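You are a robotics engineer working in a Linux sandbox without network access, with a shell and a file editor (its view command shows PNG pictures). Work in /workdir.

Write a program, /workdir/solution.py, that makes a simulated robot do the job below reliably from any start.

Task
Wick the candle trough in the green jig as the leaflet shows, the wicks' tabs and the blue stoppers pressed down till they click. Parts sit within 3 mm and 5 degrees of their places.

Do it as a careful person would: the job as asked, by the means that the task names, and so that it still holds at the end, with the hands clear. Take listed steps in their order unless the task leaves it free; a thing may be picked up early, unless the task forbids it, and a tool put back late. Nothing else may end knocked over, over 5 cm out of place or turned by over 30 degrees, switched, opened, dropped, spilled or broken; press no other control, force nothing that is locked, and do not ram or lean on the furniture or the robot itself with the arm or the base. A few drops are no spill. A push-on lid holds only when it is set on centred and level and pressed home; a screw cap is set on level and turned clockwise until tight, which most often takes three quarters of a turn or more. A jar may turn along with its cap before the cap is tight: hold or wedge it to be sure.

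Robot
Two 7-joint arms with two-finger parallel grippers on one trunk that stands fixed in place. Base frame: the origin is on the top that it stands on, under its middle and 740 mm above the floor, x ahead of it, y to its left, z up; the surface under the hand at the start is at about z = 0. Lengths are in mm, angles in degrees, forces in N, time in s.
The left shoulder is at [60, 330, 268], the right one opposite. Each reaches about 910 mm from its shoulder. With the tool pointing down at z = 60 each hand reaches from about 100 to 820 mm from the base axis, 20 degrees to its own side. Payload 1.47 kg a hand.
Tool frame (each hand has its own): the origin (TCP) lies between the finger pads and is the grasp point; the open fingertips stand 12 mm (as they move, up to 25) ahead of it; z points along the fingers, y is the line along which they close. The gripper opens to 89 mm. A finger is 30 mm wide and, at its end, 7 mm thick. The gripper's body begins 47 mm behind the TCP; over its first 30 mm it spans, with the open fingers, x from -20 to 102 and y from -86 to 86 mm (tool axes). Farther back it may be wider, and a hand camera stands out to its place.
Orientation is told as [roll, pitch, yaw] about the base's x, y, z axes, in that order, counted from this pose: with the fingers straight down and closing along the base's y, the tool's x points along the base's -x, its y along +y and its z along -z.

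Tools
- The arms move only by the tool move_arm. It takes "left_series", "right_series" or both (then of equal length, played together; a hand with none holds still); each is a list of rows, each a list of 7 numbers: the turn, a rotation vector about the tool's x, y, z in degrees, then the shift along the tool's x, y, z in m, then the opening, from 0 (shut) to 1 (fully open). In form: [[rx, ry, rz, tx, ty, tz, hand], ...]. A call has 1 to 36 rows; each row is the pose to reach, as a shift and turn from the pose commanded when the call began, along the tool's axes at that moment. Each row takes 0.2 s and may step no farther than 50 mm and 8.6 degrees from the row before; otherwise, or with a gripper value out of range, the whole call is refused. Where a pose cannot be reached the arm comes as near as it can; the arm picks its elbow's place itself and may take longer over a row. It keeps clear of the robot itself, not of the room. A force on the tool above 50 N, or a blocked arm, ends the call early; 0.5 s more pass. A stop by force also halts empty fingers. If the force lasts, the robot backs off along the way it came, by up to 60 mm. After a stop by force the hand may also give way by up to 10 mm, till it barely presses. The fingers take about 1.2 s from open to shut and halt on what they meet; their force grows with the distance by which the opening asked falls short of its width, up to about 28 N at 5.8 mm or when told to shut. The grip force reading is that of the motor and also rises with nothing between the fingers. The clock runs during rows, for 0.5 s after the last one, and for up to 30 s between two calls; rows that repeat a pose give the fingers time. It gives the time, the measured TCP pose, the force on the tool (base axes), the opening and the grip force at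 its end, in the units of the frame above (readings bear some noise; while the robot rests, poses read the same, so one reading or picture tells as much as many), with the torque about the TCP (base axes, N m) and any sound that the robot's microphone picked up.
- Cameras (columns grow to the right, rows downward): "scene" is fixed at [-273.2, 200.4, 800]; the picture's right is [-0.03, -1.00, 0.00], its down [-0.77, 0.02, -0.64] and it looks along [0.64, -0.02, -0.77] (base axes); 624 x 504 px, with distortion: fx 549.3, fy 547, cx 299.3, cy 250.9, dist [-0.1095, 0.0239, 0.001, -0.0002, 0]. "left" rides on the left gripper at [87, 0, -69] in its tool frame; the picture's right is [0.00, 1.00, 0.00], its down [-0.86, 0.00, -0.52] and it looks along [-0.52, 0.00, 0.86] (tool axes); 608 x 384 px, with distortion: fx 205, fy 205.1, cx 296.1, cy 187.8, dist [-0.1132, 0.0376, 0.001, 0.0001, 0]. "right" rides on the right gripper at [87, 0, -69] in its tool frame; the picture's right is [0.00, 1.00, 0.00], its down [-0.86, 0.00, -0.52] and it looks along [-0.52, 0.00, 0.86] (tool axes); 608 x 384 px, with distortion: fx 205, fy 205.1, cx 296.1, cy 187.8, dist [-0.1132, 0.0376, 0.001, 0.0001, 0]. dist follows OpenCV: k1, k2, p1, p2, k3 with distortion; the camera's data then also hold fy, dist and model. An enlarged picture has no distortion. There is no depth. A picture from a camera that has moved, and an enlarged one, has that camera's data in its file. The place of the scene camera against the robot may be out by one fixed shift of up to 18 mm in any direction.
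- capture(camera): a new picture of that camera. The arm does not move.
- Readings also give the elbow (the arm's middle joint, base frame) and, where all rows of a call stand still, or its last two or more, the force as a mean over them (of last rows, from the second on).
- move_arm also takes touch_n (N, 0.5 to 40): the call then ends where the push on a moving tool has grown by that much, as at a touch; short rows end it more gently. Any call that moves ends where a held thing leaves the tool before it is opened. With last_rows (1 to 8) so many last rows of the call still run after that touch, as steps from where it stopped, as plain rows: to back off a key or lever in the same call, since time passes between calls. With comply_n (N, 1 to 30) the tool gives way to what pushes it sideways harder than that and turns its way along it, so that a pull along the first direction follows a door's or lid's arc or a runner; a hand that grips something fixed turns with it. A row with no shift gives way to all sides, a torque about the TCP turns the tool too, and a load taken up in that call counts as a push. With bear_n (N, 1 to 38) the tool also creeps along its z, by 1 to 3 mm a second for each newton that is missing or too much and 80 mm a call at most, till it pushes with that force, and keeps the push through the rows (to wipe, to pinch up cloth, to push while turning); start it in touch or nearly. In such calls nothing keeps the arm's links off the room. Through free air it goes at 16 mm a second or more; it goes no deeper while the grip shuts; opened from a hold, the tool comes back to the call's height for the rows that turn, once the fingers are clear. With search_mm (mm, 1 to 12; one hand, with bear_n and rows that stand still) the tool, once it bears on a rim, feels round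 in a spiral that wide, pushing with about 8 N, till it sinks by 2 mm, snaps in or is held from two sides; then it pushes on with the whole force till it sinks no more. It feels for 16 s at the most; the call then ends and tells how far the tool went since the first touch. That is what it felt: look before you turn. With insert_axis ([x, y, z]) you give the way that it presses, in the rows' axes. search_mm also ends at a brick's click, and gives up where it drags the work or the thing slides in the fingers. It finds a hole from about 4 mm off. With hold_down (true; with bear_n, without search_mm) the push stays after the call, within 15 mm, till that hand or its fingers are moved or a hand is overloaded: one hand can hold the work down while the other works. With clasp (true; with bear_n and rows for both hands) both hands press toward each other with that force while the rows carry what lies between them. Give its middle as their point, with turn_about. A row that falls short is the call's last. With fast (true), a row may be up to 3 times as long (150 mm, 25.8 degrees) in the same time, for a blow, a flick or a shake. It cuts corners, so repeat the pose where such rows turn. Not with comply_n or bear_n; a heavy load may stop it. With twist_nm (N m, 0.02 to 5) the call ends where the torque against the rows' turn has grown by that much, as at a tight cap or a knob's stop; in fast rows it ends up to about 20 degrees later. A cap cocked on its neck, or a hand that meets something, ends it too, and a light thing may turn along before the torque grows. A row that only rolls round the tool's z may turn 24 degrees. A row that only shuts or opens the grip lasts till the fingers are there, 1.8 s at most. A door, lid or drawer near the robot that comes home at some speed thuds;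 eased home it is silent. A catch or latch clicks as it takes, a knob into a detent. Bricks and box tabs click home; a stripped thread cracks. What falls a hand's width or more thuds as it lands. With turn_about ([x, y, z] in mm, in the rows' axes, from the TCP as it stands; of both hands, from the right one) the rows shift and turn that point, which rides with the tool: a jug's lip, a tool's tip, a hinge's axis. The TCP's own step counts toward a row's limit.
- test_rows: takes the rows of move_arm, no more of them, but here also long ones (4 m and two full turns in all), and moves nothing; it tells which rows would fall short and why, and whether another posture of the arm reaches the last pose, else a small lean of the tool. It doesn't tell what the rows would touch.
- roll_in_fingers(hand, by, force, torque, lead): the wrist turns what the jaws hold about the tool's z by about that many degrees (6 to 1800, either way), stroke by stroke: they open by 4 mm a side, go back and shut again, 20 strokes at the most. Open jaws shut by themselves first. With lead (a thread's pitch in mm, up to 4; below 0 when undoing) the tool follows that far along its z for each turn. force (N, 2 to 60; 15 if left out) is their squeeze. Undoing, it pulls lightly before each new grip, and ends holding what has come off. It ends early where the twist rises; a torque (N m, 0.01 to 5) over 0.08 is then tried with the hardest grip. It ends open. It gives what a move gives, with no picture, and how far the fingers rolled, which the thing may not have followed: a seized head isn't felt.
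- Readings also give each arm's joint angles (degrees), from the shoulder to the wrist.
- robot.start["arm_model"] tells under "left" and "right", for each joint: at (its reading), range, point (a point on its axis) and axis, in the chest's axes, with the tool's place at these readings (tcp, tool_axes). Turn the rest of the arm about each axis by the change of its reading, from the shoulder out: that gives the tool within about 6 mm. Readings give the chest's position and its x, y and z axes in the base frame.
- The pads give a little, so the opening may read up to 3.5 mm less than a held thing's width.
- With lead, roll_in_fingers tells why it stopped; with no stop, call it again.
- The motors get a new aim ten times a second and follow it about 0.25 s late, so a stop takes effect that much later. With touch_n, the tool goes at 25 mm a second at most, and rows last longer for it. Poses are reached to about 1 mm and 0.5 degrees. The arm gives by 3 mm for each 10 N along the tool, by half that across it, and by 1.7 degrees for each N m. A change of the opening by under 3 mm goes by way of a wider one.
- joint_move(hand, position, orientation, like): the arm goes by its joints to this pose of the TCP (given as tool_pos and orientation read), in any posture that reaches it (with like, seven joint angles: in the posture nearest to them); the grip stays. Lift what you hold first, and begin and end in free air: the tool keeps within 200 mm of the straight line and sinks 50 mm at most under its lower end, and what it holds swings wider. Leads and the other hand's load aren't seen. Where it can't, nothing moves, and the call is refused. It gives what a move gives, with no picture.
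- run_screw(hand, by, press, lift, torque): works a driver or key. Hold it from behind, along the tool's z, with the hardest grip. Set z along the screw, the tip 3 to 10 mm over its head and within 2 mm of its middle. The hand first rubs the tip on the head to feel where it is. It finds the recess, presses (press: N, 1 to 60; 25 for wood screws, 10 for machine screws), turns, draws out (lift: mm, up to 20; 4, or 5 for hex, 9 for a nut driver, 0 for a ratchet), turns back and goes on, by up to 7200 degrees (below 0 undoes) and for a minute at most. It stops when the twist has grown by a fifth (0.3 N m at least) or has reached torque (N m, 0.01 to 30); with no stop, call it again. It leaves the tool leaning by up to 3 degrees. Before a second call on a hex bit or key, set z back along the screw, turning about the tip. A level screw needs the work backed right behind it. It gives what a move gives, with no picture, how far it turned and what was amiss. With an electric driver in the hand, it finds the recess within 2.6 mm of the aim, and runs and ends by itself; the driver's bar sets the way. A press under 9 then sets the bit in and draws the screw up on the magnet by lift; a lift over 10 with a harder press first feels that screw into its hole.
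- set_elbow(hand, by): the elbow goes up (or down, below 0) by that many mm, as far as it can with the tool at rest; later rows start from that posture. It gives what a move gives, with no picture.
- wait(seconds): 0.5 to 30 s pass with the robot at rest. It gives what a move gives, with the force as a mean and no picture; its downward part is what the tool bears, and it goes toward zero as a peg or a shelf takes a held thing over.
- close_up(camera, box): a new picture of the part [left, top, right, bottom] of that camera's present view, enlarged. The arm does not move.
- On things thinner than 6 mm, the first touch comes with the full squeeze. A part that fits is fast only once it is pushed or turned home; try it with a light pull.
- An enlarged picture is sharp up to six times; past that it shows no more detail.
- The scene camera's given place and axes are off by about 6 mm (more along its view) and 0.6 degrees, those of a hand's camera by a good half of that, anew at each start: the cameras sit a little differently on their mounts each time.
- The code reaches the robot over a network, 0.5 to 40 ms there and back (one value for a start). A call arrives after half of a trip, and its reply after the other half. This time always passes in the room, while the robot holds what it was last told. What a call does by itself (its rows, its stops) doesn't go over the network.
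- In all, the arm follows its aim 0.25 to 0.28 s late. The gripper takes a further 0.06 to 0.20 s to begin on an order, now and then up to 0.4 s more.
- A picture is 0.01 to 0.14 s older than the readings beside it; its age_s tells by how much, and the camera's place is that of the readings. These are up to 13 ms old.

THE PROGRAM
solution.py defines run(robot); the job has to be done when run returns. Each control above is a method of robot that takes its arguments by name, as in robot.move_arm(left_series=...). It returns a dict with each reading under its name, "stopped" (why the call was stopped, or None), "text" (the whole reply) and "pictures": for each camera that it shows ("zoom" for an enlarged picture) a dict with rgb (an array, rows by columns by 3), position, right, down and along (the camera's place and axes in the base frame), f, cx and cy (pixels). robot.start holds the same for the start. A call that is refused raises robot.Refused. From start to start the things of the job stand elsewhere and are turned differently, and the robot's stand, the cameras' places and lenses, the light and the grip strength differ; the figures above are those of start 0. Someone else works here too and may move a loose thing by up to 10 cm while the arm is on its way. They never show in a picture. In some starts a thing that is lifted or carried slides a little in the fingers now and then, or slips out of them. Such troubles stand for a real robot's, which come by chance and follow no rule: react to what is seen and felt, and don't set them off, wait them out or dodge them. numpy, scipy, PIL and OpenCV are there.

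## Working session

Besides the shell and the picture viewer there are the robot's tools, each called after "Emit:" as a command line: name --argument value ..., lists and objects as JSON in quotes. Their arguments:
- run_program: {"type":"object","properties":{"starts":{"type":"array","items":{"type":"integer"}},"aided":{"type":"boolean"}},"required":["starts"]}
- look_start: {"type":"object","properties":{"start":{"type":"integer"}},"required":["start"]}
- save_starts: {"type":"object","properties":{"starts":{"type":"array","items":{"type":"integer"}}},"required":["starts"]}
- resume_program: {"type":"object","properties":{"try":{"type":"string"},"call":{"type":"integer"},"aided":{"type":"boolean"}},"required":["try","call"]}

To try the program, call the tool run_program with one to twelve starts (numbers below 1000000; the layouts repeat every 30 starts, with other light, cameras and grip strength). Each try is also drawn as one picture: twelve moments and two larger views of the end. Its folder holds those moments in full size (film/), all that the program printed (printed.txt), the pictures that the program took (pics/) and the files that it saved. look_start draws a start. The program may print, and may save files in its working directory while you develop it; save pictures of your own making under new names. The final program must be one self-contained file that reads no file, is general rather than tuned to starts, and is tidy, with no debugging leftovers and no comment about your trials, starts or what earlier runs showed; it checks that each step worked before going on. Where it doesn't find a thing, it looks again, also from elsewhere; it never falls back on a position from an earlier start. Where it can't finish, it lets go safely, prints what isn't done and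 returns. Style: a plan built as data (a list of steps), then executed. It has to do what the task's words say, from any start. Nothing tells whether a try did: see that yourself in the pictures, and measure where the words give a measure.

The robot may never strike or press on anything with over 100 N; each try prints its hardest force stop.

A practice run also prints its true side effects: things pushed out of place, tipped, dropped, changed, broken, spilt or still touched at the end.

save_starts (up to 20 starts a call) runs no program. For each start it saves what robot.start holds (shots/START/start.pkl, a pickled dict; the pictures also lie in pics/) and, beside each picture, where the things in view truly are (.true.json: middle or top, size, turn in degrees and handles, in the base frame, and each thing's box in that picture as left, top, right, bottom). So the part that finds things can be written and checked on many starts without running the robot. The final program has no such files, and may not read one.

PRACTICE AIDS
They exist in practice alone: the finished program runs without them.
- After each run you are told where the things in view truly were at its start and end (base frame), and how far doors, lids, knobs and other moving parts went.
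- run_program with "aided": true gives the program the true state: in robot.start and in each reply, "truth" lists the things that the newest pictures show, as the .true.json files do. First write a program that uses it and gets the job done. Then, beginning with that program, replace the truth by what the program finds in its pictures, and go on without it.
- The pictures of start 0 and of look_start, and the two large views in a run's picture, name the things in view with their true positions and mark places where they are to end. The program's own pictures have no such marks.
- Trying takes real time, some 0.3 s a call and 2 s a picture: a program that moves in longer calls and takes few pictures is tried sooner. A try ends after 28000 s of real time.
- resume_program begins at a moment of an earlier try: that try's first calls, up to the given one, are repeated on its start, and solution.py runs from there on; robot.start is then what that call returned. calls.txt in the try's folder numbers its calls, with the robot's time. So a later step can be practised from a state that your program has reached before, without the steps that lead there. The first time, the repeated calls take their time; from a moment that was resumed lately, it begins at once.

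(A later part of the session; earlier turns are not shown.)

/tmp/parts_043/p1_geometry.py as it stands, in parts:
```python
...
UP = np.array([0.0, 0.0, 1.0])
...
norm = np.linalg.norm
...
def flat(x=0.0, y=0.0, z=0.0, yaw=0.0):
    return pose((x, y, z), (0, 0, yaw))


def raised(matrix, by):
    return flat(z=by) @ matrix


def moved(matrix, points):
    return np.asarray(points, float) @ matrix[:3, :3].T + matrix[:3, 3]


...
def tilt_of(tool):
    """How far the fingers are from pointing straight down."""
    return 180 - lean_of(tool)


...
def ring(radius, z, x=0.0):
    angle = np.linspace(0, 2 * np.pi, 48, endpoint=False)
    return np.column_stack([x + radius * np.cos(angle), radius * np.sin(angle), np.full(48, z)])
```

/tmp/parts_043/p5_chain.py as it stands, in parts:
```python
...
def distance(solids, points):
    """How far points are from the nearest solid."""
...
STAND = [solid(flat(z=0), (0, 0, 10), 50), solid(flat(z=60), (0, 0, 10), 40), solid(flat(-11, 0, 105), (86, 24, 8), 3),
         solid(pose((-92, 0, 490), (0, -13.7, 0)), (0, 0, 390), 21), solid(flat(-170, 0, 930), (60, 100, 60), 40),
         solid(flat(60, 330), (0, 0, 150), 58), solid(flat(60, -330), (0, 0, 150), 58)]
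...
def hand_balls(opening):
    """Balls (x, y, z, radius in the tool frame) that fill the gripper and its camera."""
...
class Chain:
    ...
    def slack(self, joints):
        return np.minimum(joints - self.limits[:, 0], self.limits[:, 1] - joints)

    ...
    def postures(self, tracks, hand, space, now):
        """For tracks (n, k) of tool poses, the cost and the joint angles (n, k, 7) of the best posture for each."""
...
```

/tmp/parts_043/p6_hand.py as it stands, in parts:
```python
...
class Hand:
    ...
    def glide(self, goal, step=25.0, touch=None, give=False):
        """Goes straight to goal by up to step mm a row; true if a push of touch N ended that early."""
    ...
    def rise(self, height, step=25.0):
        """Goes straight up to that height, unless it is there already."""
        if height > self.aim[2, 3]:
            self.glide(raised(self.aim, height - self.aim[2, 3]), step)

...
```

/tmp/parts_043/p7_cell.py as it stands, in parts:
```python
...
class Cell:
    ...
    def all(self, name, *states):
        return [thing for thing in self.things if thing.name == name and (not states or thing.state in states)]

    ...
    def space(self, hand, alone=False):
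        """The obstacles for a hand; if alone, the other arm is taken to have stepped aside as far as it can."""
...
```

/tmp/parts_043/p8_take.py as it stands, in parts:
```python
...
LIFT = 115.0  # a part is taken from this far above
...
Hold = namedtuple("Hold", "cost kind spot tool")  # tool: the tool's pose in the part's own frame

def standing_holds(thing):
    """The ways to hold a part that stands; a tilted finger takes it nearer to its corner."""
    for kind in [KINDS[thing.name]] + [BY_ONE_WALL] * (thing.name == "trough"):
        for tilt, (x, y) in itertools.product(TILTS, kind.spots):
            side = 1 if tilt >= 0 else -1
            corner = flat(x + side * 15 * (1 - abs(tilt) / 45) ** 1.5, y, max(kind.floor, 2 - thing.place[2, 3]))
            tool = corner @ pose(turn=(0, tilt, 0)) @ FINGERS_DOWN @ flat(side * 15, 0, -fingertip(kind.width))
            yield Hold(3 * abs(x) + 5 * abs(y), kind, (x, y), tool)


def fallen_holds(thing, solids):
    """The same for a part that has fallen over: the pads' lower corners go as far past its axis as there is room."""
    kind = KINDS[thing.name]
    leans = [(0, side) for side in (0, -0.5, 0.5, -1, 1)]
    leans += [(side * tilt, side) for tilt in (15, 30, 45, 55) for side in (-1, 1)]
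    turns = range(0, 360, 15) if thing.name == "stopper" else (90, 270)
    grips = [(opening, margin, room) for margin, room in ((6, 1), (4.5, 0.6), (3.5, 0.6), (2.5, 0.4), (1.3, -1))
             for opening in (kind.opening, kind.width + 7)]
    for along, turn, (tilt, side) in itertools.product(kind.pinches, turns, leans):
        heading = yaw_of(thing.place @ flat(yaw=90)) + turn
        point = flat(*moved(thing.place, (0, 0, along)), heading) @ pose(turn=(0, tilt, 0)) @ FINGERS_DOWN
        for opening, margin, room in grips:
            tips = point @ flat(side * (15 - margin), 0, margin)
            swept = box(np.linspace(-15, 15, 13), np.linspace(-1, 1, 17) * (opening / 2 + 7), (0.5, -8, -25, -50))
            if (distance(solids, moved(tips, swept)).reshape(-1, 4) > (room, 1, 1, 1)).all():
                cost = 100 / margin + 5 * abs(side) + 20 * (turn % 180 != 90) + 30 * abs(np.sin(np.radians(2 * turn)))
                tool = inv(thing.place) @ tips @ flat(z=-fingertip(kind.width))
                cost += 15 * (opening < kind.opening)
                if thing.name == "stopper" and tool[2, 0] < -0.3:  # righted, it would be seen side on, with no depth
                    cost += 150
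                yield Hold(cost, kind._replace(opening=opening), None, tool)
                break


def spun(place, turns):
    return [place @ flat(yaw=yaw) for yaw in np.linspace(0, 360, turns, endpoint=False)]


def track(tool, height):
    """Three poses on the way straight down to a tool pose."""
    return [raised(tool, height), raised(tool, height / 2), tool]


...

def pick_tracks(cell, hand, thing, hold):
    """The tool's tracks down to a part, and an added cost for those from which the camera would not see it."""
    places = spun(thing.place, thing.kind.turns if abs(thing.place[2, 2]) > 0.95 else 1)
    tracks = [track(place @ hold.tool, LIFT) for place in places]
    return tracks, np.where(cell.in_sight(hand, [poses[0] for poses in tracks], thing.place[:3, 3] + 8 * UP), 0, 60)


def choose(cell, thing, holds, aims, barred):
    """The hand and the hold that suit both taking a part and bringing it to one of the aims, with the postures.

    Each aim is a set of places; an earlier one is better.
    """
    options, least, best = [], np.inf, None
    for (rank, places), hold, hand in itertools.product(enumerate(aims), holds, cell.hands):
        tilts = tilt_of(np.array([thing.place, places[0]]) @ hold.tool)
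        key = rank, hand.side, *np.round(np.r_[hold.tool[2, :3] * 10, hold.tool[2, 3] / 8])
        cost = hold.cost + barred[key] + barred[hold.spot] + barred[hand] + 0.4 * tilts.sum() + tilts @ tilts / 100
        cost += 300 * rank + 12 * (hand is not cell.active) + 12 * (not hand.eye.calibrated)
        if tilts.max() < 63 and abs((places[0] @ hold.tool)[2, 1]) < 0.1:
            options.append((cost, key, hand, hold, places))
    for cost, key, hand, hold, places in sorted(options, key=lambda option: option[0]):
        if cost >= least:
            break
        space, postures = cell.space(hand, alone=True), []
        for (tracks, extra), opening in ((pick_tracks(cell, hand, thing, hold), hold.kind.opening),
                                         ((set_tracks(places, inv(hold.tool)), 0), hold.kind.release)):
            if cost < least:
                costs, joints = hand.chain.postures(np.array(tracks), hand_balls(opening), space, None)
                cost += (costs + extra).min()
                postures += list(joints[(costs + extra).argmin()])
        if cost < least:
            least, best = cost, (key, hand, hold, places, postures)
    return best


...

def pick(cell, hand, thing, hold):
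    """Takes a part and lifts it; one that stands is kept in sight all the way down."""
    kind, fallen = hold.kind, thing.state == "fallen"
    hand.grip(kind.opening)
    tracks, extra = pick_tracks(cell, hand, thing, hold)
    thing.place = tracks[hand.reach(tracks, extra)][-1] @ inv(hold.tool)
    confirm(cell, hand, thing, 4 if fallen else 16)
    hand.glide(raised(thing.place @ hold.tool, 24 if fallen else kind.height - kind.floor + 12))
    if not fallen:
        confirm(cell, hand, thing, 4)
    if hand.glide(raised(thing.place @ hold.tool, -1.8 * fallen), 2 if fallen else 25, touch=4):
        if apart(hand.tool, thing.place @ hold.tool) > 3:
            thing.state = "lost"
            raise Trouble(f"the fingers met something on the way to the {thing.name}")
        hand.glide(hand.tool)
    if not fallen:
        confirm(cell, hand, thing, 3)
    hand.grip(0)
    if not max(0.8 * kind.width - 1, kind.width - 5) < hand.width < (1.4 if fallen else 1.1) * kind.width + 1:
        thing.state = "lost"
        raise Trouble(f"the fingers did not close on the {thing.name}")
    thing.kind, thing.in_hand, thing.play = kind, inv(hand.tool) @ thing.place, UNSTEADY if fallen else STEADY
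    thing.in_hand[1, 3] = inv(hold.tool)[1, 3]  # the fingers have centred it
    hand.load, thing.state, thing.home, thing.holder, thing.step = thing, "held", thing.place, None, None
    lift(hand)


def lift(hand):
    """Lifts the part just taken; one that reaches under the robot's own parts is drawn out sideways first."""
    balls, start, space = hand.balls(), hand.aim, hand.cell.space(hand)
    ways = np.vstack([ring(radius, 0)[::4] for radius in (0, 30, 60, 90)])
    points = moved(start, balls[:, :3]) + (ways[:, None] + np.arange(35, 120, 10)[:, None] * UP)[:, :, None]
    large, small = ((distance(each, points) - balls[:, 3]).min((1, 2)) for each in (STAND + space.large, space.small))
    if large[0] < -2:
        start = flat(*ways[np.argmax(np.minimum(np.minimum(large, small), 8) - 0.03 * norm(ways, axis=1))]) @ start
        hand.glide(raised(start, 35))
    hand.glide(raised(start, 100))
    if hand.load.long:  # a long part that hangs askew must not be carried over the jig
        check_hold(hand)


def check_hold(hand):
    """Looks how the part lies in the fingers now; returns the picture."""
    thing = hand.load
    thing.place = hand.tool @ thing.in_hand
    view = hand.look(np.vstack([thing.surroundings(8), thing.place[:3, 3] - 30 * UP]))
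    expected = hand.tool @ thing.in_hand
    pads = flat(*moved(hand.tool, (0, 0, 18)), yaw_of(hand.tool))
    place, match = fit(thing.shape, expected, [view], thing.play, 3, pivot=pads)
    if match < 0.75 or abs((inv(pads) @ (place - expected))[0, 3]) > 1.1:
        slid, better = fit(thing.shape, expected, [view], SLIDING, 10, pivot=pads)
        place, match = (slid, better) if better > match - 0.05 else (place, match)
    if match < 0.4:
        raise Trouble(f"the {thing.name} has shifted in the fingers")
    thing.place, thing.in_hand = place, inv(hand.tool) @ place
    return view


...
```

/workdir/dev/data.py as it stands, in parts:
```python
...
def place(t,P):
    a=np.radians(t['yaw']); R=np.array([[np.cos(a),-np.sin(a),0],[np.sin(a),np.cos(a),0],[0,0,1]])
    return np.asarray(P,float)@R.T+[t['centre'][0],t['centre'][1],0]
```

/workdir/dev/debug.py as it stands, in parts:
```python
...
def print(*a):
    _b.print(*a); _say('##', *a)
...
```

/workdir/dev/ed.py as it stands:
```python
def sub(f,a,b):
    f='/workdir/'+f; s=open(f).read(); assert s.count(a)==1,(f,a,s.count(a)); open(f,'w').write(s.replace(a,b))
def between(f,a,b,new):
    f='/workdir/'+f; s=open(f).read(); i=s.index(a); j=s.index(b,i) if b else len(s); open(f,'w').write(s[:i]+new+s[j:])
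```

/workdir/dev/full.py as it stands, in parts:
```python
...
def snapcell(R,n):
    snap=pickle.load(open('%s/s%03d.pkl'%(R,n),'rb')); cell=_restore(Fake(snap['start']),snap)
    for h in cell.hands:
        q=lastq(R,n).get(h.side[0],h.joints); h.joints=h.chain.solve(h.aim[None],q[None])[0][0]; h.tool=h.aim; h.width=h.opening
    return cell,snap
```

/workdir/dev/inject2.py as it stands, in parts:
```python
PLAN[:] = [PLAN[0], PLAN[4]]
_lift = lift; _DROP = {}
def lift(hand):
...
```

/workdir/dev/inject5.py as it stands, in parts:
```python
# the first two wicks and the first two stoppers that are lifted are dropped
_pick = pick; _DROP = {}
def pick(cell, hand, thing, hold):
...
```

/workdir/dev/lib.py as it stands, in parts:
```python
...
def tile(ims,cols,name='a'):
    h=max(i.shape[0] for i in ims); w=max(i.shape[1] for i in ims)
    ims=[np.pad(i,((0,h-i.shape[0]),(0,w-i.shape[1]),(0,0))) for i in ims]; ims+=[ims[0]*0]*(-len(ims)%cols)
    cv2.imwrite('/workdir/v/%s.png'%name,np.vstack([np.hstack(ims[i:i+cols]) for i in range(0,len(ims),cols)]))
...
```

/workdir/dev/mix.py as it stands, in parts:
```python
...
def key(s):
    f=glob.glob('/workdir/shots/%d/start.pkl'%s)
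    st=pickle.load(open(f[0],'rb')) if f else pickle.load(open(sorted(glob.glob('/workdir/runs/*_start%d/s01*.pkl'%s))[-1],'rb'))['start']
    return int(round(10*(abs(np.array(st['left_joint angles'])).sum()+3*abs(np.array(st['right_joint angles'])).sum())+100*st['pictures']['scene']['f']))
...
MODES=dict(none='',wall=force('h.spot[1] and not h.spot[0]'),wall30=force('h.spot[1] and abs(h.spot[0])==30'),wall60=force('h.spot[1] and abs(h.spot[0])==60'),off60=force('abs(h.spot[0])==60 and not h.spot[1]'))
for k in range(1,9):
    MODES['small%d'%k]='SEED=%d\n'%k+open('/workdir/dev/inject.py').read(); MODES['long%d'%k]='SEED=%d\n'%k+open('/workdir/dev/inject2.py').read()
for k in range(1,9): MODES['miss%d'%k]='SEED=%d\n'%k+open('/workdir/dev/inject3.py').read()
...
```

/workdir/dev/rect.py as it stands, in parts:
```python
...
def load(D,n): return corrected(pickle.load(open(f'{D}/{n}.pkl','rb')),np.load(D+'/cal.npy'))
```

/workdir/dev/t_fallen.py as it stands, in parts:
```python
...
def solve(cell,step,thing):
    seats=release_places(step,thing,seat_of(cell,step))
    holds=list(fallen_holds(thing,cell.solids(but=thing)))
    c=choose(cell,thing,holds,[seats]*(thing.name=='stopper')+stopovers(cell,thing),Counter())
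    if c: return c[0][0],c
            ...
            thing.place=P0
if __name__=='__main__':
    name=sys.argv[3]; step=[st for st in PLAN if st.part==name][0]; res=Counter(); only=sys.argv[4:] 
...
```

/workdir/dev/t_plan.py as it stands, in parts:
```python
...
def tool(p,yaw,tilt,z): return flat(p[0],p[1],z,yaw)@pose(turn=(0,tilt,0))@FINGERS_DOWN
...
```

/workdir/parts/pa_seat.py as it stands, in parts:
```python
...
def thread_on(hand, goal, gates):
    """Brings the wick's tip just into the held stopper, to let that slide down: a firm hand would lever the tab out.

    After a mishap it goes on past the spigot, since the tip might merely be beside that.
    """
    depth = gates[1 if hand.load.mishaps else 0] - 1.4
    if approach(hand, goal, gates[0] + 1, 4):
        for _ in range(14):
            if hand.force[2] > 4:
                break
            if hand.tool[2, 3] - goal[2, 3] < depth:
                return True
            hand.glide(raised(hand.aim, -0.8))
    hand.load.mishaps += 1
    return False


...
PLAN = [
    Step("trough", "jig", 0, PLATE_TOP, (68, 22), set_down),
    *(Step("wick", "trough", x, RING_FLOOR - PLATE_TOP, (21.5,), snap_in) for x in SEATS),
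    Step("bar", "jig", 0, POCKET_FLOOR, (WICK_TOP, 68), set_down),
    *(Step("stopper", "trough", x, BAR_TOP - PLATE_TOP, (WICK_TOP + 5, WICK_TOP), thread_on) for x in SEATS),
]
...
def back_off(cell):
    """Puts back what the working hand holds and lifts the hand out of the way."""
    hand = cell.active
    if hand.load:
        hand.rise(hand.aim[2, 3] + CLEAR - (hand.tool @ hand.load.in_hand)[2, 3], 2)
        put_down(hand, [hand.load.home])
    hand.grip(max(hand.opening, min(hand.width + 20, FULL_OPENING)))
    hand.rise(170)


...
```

View /workdir/runs/046_start76/film.png

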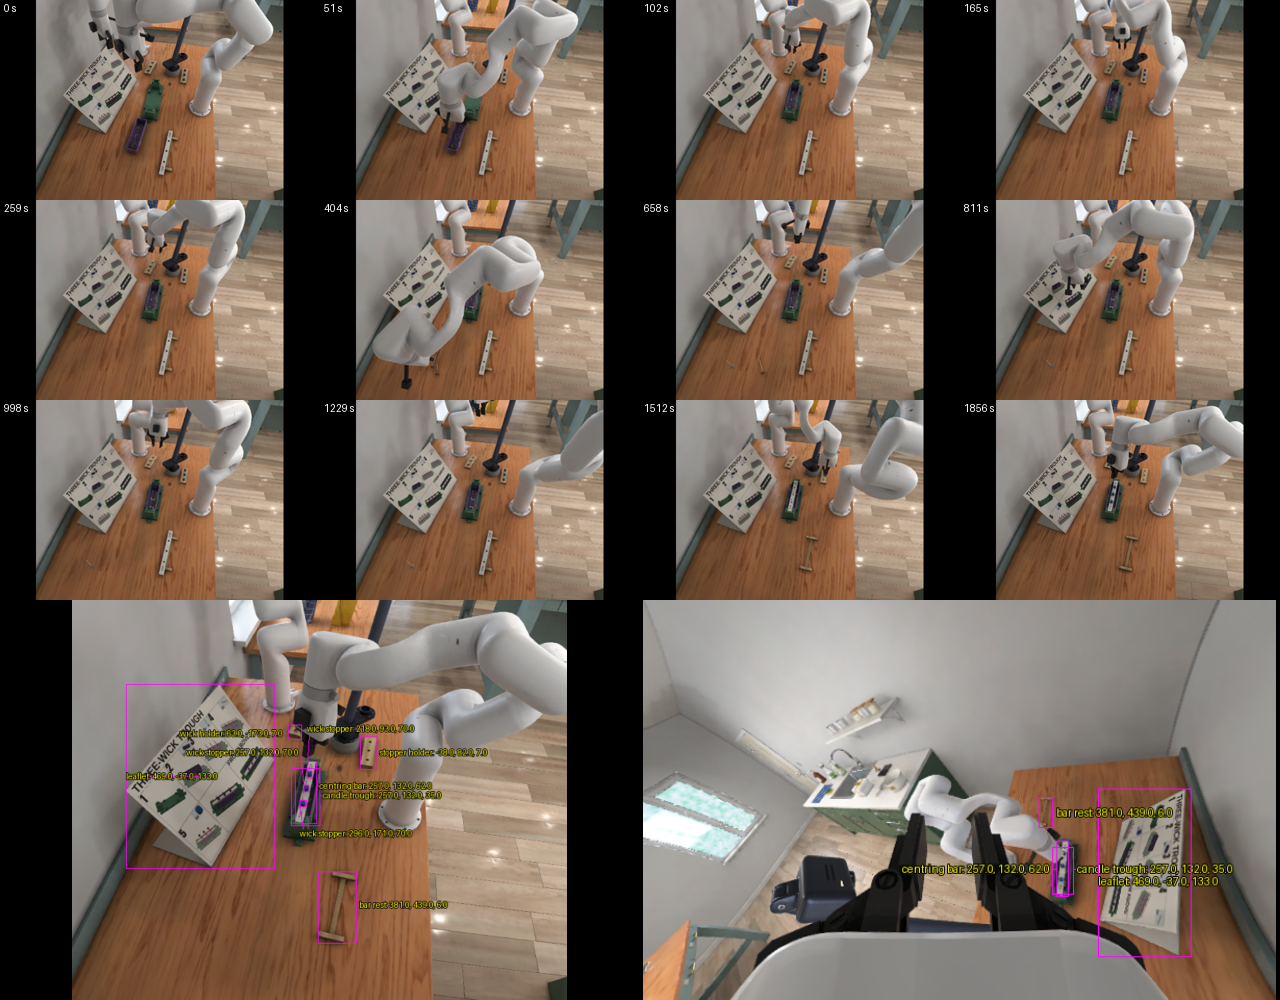

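```bash
cd /workdir; cat > /tmp/t76.py <<'E'
exec(open('/workdir/dev/t_fallen.py').read().split("if __name__")[0])
cell,snap=snapcell('/workdir/runs/046_start76',1151)
thing=min(cell.all('stopper'),key=lambda t:t.place[0,3]); thing.state='loose'
TILTS=(0,-15,15,-30,30,-40,40)
def room(hand,tracks):
    ch=hand.chain; space=cell.space(hand,True)
    swings = np.array([-75, -35, 0, 35, 75]); tracks=np.array(tracks)
    goals = np.repeat(tracks, len(swings), 0)
    wrist = goals[:, 0, :3, 3] - 246 * goals[:, 0, :3, 2] - ch.foot
    bearing = np.degrees(np.arctan2(wrist[:, 1], wrist[:, 0])) * ch.axes[0, 2]
    swing = np.tile(swings, len(tracks))
    joints = np.tile([0.0, -15, 0, 115, 0, 80, 0], (len(goals), 1))
    joints[:, 0], joints[:, 2] = bearing + swing, -swing
    joints, good = ch.solve(goals[:, 0], joints, 25)
    path = [(joints + 180) % 360 - 180]
    for k in range(1, tracks.shape[1]):
        joints, reached = ch.solve(goals[:, k], path[-1], 6); path.append(joints); good &= reached
    path = np.stack(path, 1); good &= ch.slack(path).min((1,2))>4
    large,small=ch.room(path.reshape(-1,7),hand_balls(27),space)
    large=np.where(good,large.reshape(len(goals),-1).min(1),-99)
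    return large.reshape(len(tracks),-1).max(1)
print('yaw  ',' '.join('%3d'%a for a in range(0,360,10)))
for hand in cell.hands:
    for hold in standing_holds(thing):
        tracks=[track(p@hold.tool,LIFT) for p in spun(flat(*thing.place[:3,3]),36)]
        print(hand.side[0],'%3d'%round(hold.tool[2,0]*10),' '.join('%3d'%v if v>-30 else '  .' for v in room(hand,tracks)))
E
python /tmp/t76.py
```

```text
yaw     0  10  20  30  40  50  60  70  80  90 100 110 120 130 140 150 160 170 180 190 200 210 220 230 240 250 260 270 280 290 300 310 320 330 340 350
l   0 -29 -29 -28 -26 -23 -20 -17 -13 -13 -13 -13 -16 -22 -26   . -29 -28 -29 -29 -29 -28 -26 -23 -20 -17 -13 -13 -13 -13 -18 -20 -20 -23 -26 -28 -29
l  -3 -29   .   .   .   .   .   .   .   .   .   .   .   .   .   .   .   .   . -29 -26 -21 -20 -17 -15 -11  -4   3   3   3   2   0  -5 -11 -16 -21 -26
l   3 -29 -26 -21 -20 -17 -15 -11  -4   3  -5 -15 -25   .   .   . -25 -21 -26 -29   .   .   .   .   .   .   .   .   .   .   .   .   .   .   .   .   .
l  -5 -18 -23 -29   .   .   .   .   .   .   .   .   .   .   .   .   .   .   . -29 -22 -24 -22 -19 -13   .   .   2   5   2   0  -1  -2  -4  -8 -10 -12
l   5 -29 -22 -24 -22 -19 -13   .   .  -3  -9 -14 -18 -20 -19 -15 -10 -10 -12 -18 -23 -29   .   .   .   .   .   .   .   .   .   .   .   .   .   .   .
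l  -6 -14 -14 -17 -25   .   .   .   .   .   .   .   .   .   .   .   .   .   . -29 -28 -29 -26   .   .   .   .   .   .   2   0  -2  -3  -4  -6 -11 -14
l   6 -29 -28 -29 -26   .   .   .   .   .   .   2   0  -2  -3  -4  -6 -11 -14 -14 -14 -17 -25   .   .   .   .   .   .   .   .   .   .   .   .   .   .
r   0   .   .   .   .   .   .   .   .   .   .   .   .   .   .   .   .   .   .   .   .   .   .   .   .   .   .   .   .   .   .   .   .   .   .   .   .
r  -3   .   .   .   .   .   .   .   .   .   .   .   .   .   .   .   .   .   .   .   .   .   .   .   .   .   .   .   .   .   .   .   .   . -29   .   .
r   3   .   .   . -20 -17 -17 -17 -18 -19 -19 -21 -25   .   .   .   .   . -27 -29   .   .   .   .   .   .   .   .   .   .   .   .   .   .   .   .   .
r  -5 -27 -23 -29   .   .   .   .   .   .   .   .   .   .   .   .   .   .   . -29 -22 -24 -22 -19 -13  -4   0   2   2  -4   0  -5 -20 -25 -29   .   .
r   5 -29 -22 -24 -22 -19 -13  -4   0  -3  -9 -14 -18 -20 -19 -15 -10 -10 -12 -18 -23 -29   .   .   .   .   .   .   .   .   .   .   .   .   .   .   .
r  -6 -14 -14 -17 -25   .   .   .   .   .   .   .   .   .   .   .   .   .   . -29 -28 -29 -26 -19  -9  -2   0   2   5   2   0  -2  -3  -4  -6 -11 -14
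r   6 -29 -28 -29 -26 -19  -9  -2   0   2   5   2   0  -2  -3  -4  -6 -11 -14 -14 -14 -17 -25   .   .   .   .   .   .   .   .   .   .   .   .   .   .
```

```bash
cd /workdir; cp -r parts /tmp/parts_046; cat parts/p1_geometry.py | sed -n 1,93p
```

```text
"""Wick the candle trough: trough into the jig, three wicks, centring bar, three stoppers.

Lengths are in mm and angles in degrees. A pose is a 4 x 4 matrix in the base frame.
"""
import itertools
import re
from collections import Counter, namedtuple

import cv2
import numpy as np
from scipy.sparse.csgraph import dijkstra
from scipy.spatial.distance import cdist
from scipy.spatial.transform import Rotation

# ---------------------------------------------------------------- geometry

UP = np.array([0.0, 0.0, 1.0])
FINGERS_DOWN = np.diag([-1.0, 1.0, -1.0, 1.0])
inv = np.linalg.inv
norm = np.linalg.norm


class Trouble(Exception):
    """A step did not go as planned; it may be worth another try."""


class Slipped(Trouble):
    """The held thing has left the fingers."""


class Hopeless(Exception):
    """The job can't be finished."""


def pose(shift=(0, 0, 0), turn=(0, 0, 0)):
    """The pose with this shift and this rotation vector."""
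    matrix = np.eye(4)
    matrix[:3, :3] = Rotation.from_rotvec(turn, degrees=True).as_matrix()
    matrix[:3, 3] = shift
    return matrix


def flat(x=0.0, y=0.0, z=0.0, yaw=0.0):
    return pose((x, y, z), (0, 0, yaw))


def raised(matrix, by):
    return flat(z=by) @ matrix


def moved(matrix, points):
    return np.asarray(points, float) @ matrix[:3, :3].T + matrix[:3, 3]


def turn_of(matrix):
    return Rotation.from_matrix(matrix[..., :3, :3]).as_rotvec(degrees=True)


def yaw_of(matrix):
    return np.degrees(np.arctan2(matrix[1, 0], matrix[0, 0]))


def lean_of(matrix):
    return np.degrees(np.arccos(np.clip(matrix[..., 2, 2], -1, 1)))


def tilt_of(tool):
    """How far the fingers are from pointing straight down."""
    return 180 - lean_of(tool)


def pointing(point, axis):
    """The pose at a point whose z is along an axis and whose y is level."""
    yaw, lean = np.degrees([np.arctan2(axis[1], axis[0]), np.arccos(axis[2] / norm(axis))])
    return flat(*point, yaw) @ pose(turn=(0, lean, 0))


def apart(a, b):
    return norm(a[:3, 3] - b[:3, 3])


def ramp(value, low, high):
    return np.clip((value - low) / (high - low), 0, 1)


def box(xs, ys, zs):
    """The corners of a box."""
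    return np.array(list(itertools.product(xs, ys, zs)), float)


def ring(radius, z, x=0.0):
    angle = np.linspace(0, 2 * np.pi, 48, endpoint=False)
    return np.column_stack([x + radius * np.cos(angle), radius * np.sin(angle), np.full(48, z)])
```

```bash
cd /workdir; cat > /tmp/e2.py <<'E'
exec(open('/workdir/dev/ed.py').read())
between('parts/p8_take.py','def pick_tracks','def choose','''def pick_tracks(cell, hand, thing, hold):
    """The tool's tracks down to a part, plumb or slanting in along the fingers, and a cost that is added to each."""
    tools = [place @ hold.tool for place in spun(thing.place, thing.kind.turns if abs(thing.place[2, 2]) > 0.95 else 1)]
    slants = (0, 1) if tilt_of(tools[0]) > 10 else (0,)
    tracks = [[flat(*(25 - z) * slant * tool[:2, 2], z) @ tool for z in (LIFT, 70, 25)] + [tool]
              for slant in slants for tool in tools]
    in_sight = cell.in_sight(hand, [poses[0] for poses in tracks], thing.place[:3, 3] + 8 * UP)
    return tracks, np.where(in_sight, 0, 60) + 12 * np.repeat(slants, len(tools))


''')
between('parts/p8_take.py','def lift','def check_hold','''def withdraw(hand, height):
    """Raises the hand to that height; from under the robot's own parts it is drawn out sideways first."""
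    balls, start, space = hand.balls(), hand.aim, hand.cell.space(hand)
    rises = np.arange(35, height - start[2, 3] + 10, 10)[:, None] * UP
    if len(rises):
        ways = np.vstack([ring(radius, 0)[::4] for radius in (0, 30, 60, 90)])
        points = moved(start, balls[:, :3]) + (ways[:, None] + rises)[:, :, None]
        large, small = ((distance(solids, points) - balls[:, 3]).min((1, 2))
                        for solids in (STAND + space.large, space.small))
        way = ways[np.argmax(np.minimum(np.minimum(large, small), 8) - 0.03 * norm(ways, axis=1))]
        if large[0] < 2 and way.any():
            hand.glide(raised(start, 12))
            hand.glide(flat(*way[:2], 35) @ start)
    hand.rise(height)


''')
sub('parts/p8_take.py','''thing.place, None, None
    lift(hand)
''','''thing.place, None, None
    withdraw(hand, hand.aim[2, 3] + 100)
    if thing.long:  # a long part that hangs askew must not be carried over the jig
        check_hold(hand)
''')
sub('parts/pa_seat.py','    hand.rise(170)\n','    withdraw(hand, 170)\n')
sub('parts/pa_seat.py','''    After a mishap it goes on past the spigot, since the tip might merely be beside that.
    """
    depth = gates[1 if hand.load.mishaps else 0] - 1.4
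''','''    After a mishap, or if the camera is too low to judge depth, it goes on till the tip can't be beside the spigot.
    """
    depth = gates[1 if hand.load.mishaps or goal[2, 0] < -0.4 else 0] - 1.4
''')
E
python /tmp/e2.py; awk 'length>120' parts/*.py; cat > /tmp/t76.py <<'E'
exec(open('/workdir/dev/t_fallen.py').read().split("if __name__")[0])
cell,snap=snapcell('/workdir/runs/046_start76',1151)
thing=min(cell.all('stopper'),key=lambda t:t.place[0,3]); thing.state='loose'
P0=thing.place; step=PLAN[-1]
for dx,dy in((0,0),(0,-5),(0,-10),(0,-20),(0,-30),(0,-50),(30,5),(60,10),(100,0),(140,-20),(150,-50),(-20,-10)):
      thing.place=flat(dx,dy)@P0; out=[]
      for hand in cell.hands:
        for hold in standing_holds(thing):
            tracks,extra=pick_tracks(cell,hand,thing,hold)
            c,j=hand.chain.postures(np.array(tracks),hand_balls(27),cell.space(hand,True),None)
            if np.isfinite(c).any(): out.append('%s%d:%s%s'%(hand.side[0],round(hold.tool[2,0]*10),np.round(np.sort((c+extra)[np.isfinite(c)]))[:3],'s'*int((c+extra).argmin()>11)))
      print(thing.place[:2,3].round(),' '.join(out),flush=True)
E
python /tmp/t76.py
```

```text
[-72.  51.] l-5:[62.]s r-5:[54. 62.]s r5:[62.]s
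[-72.  46.] l-5:[68.]s r-5:[60.]s
[-72.  41.] l-5:[74.]s r-5:[67.]s
[-72.  31.] 
[-72.  21.] 
[-72.   1.] 
[-42.  56.] 
[-12.  61.] 
[28. 51.] 
[68. 31.] 
[78.  1.] 
[-92.  41.] l-5:[52. 57.]s l5:[48. 64.]s r-5:[62. 74.]s r5:[44. 70.]s
```

```bash
cd /workdir; cat > /tmp/t76.py <<'E'
exec(open('/workdir/dev/t_fallen.py').read().split("if __name__")[0])
cell,snap=snapcell('/workdir/runs/046_start76',1151)
name=sys.argv[1]
thing=cell.all(name)[0]; thing.state='loose'
for t in cell.things:
    if t.name.endswith('holder'): t.state='lost'
TILTS=(0,-15,15,-30,30,-42,42)
for r in (75,85,100,120):
  line=[]
  for a in range(0,181,20):
      thing.place=flat(yaw=a)@flat(r,0,14 if name=='stopper' else 6); out=[]
      for hold in standing_holds(thing):
        for hand in cell.hands:
            tracks,extra=pick_tracks(cell,hand,thing,hold)
            c,j=hand.chain.postures(np.array(tracks),hand_balls(27),cell.space(hand,True),None)
            if np.isfinite(c).any(): out.append('%d%s'%(round(hold.tool[2,0]*10),'s'*int(not np.isfinite(c[:12]).any()))); break
        if out: break
      line.append(out[0] if out else '.')
  print(r,' '.join('%4s'%x for x in line),flush=True)
E
python /tmp/t76.py stopper & python /tmp/t76.py wick > /tmp/o2; wait; cat /tmp/o2
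```

```text
75  -7s  -7s  -7s   -3   -3   -3   -3  -7s    .    .
85  -5s  -5s   -3   -3    0    0   -3   -3  -7s    .
100  -5s   3s   -3    0    0    0    0   -3  -5s  -7s
120   -3   -3    0    0    0    0    0   -3  -3s  -5s
75    .    .    .    0    0    0   -3    .    .    .
85    .    .    0    0    0    0   -3  -3s    .    .
100    0    0    0    0    0    0    0   -3    .    .
120    0    0    0    0    0    0    0    0   -3    .
```

```bash
cd /workdir; cat > /tmp/e3.py <<'E'
exec(open('/workdir/dev/ed.py').read())
sub('parts/p8_take.py','''        for tilt, (x, y) in itertools.product(TILTS, kind.spots):''','''        for tilt, (x, y) in itertools.product(TILTS + (-42, 42), kind.spots):''')
sub('parts/p8_take.py','''            yield Hold(3 * abs(x) + 5 * abs(y), kind, (x, y), tool)
''','''            cost = 3 * abs(x) + 5 * abs(y) + 100 * (tilt not in TILTS)
            yield Hold(cost + 40 * side_on(thing, tool), kind, (x, y), tool)
''')
sub('parts/p8_take.py','''def standing_holds(thing):''','''def side_on(thing, tool):
    """Whether the camera would see a stopper from so low, once that is upright, that it can't judge depth."""
    return thing.name == "stopper" and tool[2, 0] < -0.3


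def standing_holds(thing):''')
sub('parts/p8_take.py','''                cost += 15 * (opening < kind.opening)
                if thing.name == "stopper" and tool[2, 0] < -0.3:  # righted, it would be seen side on, with no depth
                    cost += 150
''','''                cost += 15 * (opening < kind.opening) + 150 * side_on(thing, tool)
''')
sub('parts/pa_seat.py','''    After a mishap, or if the camera is too low to judge depth, it goes on till the tip can't be beside the spigot.
    """
    depth = gates[1 if hand.load.mishaps or goal[2, 0] < -0.4 else 0] - 1.4
''','''    Where the aim is in doubt, it goes on till the tip can't be merely beside the spigot.
    """
    depth = gates[1 if hand.load.mishaps or side_on(hand.load, goal) else 0] - 1.4
''')
E
python /tmp/e3.py; awk 'length>120' parts/*.py; grep -n "lift" dev/inject*.py dev/debug.py; cat > dev/inject6.py <<'E'
# force slanted approaches and a tilt for the small parts
_pt = pick_tracks
def pick_tracks(cell, hand, thing, hold):
    tracks, extra = _pt(cell, hand, thing, hold)
    return tracks, extra + np.array([0 if norm((t[0] - t[-1])[:2, 3]) > 1 else 80 for t in tracks])
_sh = standing_holds
def standing_holds(t):
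    want = np.sin(np.radians(TILT if not t.long else np.clip(TILT, -30, 30)))
    return [h._replace(cost=h.cost + (0 if abs(h.tool[2, 0] - want) < .05 else 600)) for h in _sh(t)]
E
python - <<'E'
s=open('/workdir/dev/mix.py').read()
s=s.replace("T={key(","for k in (-42,-30,-15,15,30,42): MODES['tilt%d'%k]='TILT=%d\\n'%k+open('/workdir/dev/inject6.py').read()\nT={key(",1)
open('/workdir/dev/mix.py','w').write(s)
s=open('/workdir/dev/inject2.py').read()
s=s.replace("_lift = lift;","_pick = pick;").replace("def lift(hand):\n    _lift(hand); thing = hand.load","def pick(cell, hand, thing, hold):\n    _pick(cell, hand, thing, hold)")
open('/workdir/dev/inject2.py','w').write(s)
E
python dev/mix.py 60=tilt-42 61=tilt42 62=tilt-30 64=tilt30 65=tilt-15 66=tilt15 68=tilt-42 69=tilt42 71=tilt-30 16=none 76=none 106=small3
```

```text
dev/inject2.py:2:_lift = lift; _DROP = {}
dev/inject2.py:3:def lift(hand):
dev/inject2.py:4:    _lift(hand); thing = hand.load
dev/inject5.py:1:# the first two wicks and the first two stoppers that are lifted are dropped
1853 solution.py
[61084, 66885, 68200, 70177, 72546, 73302, 77885, 78151, 78480, 80588, 80619, 81245]
```

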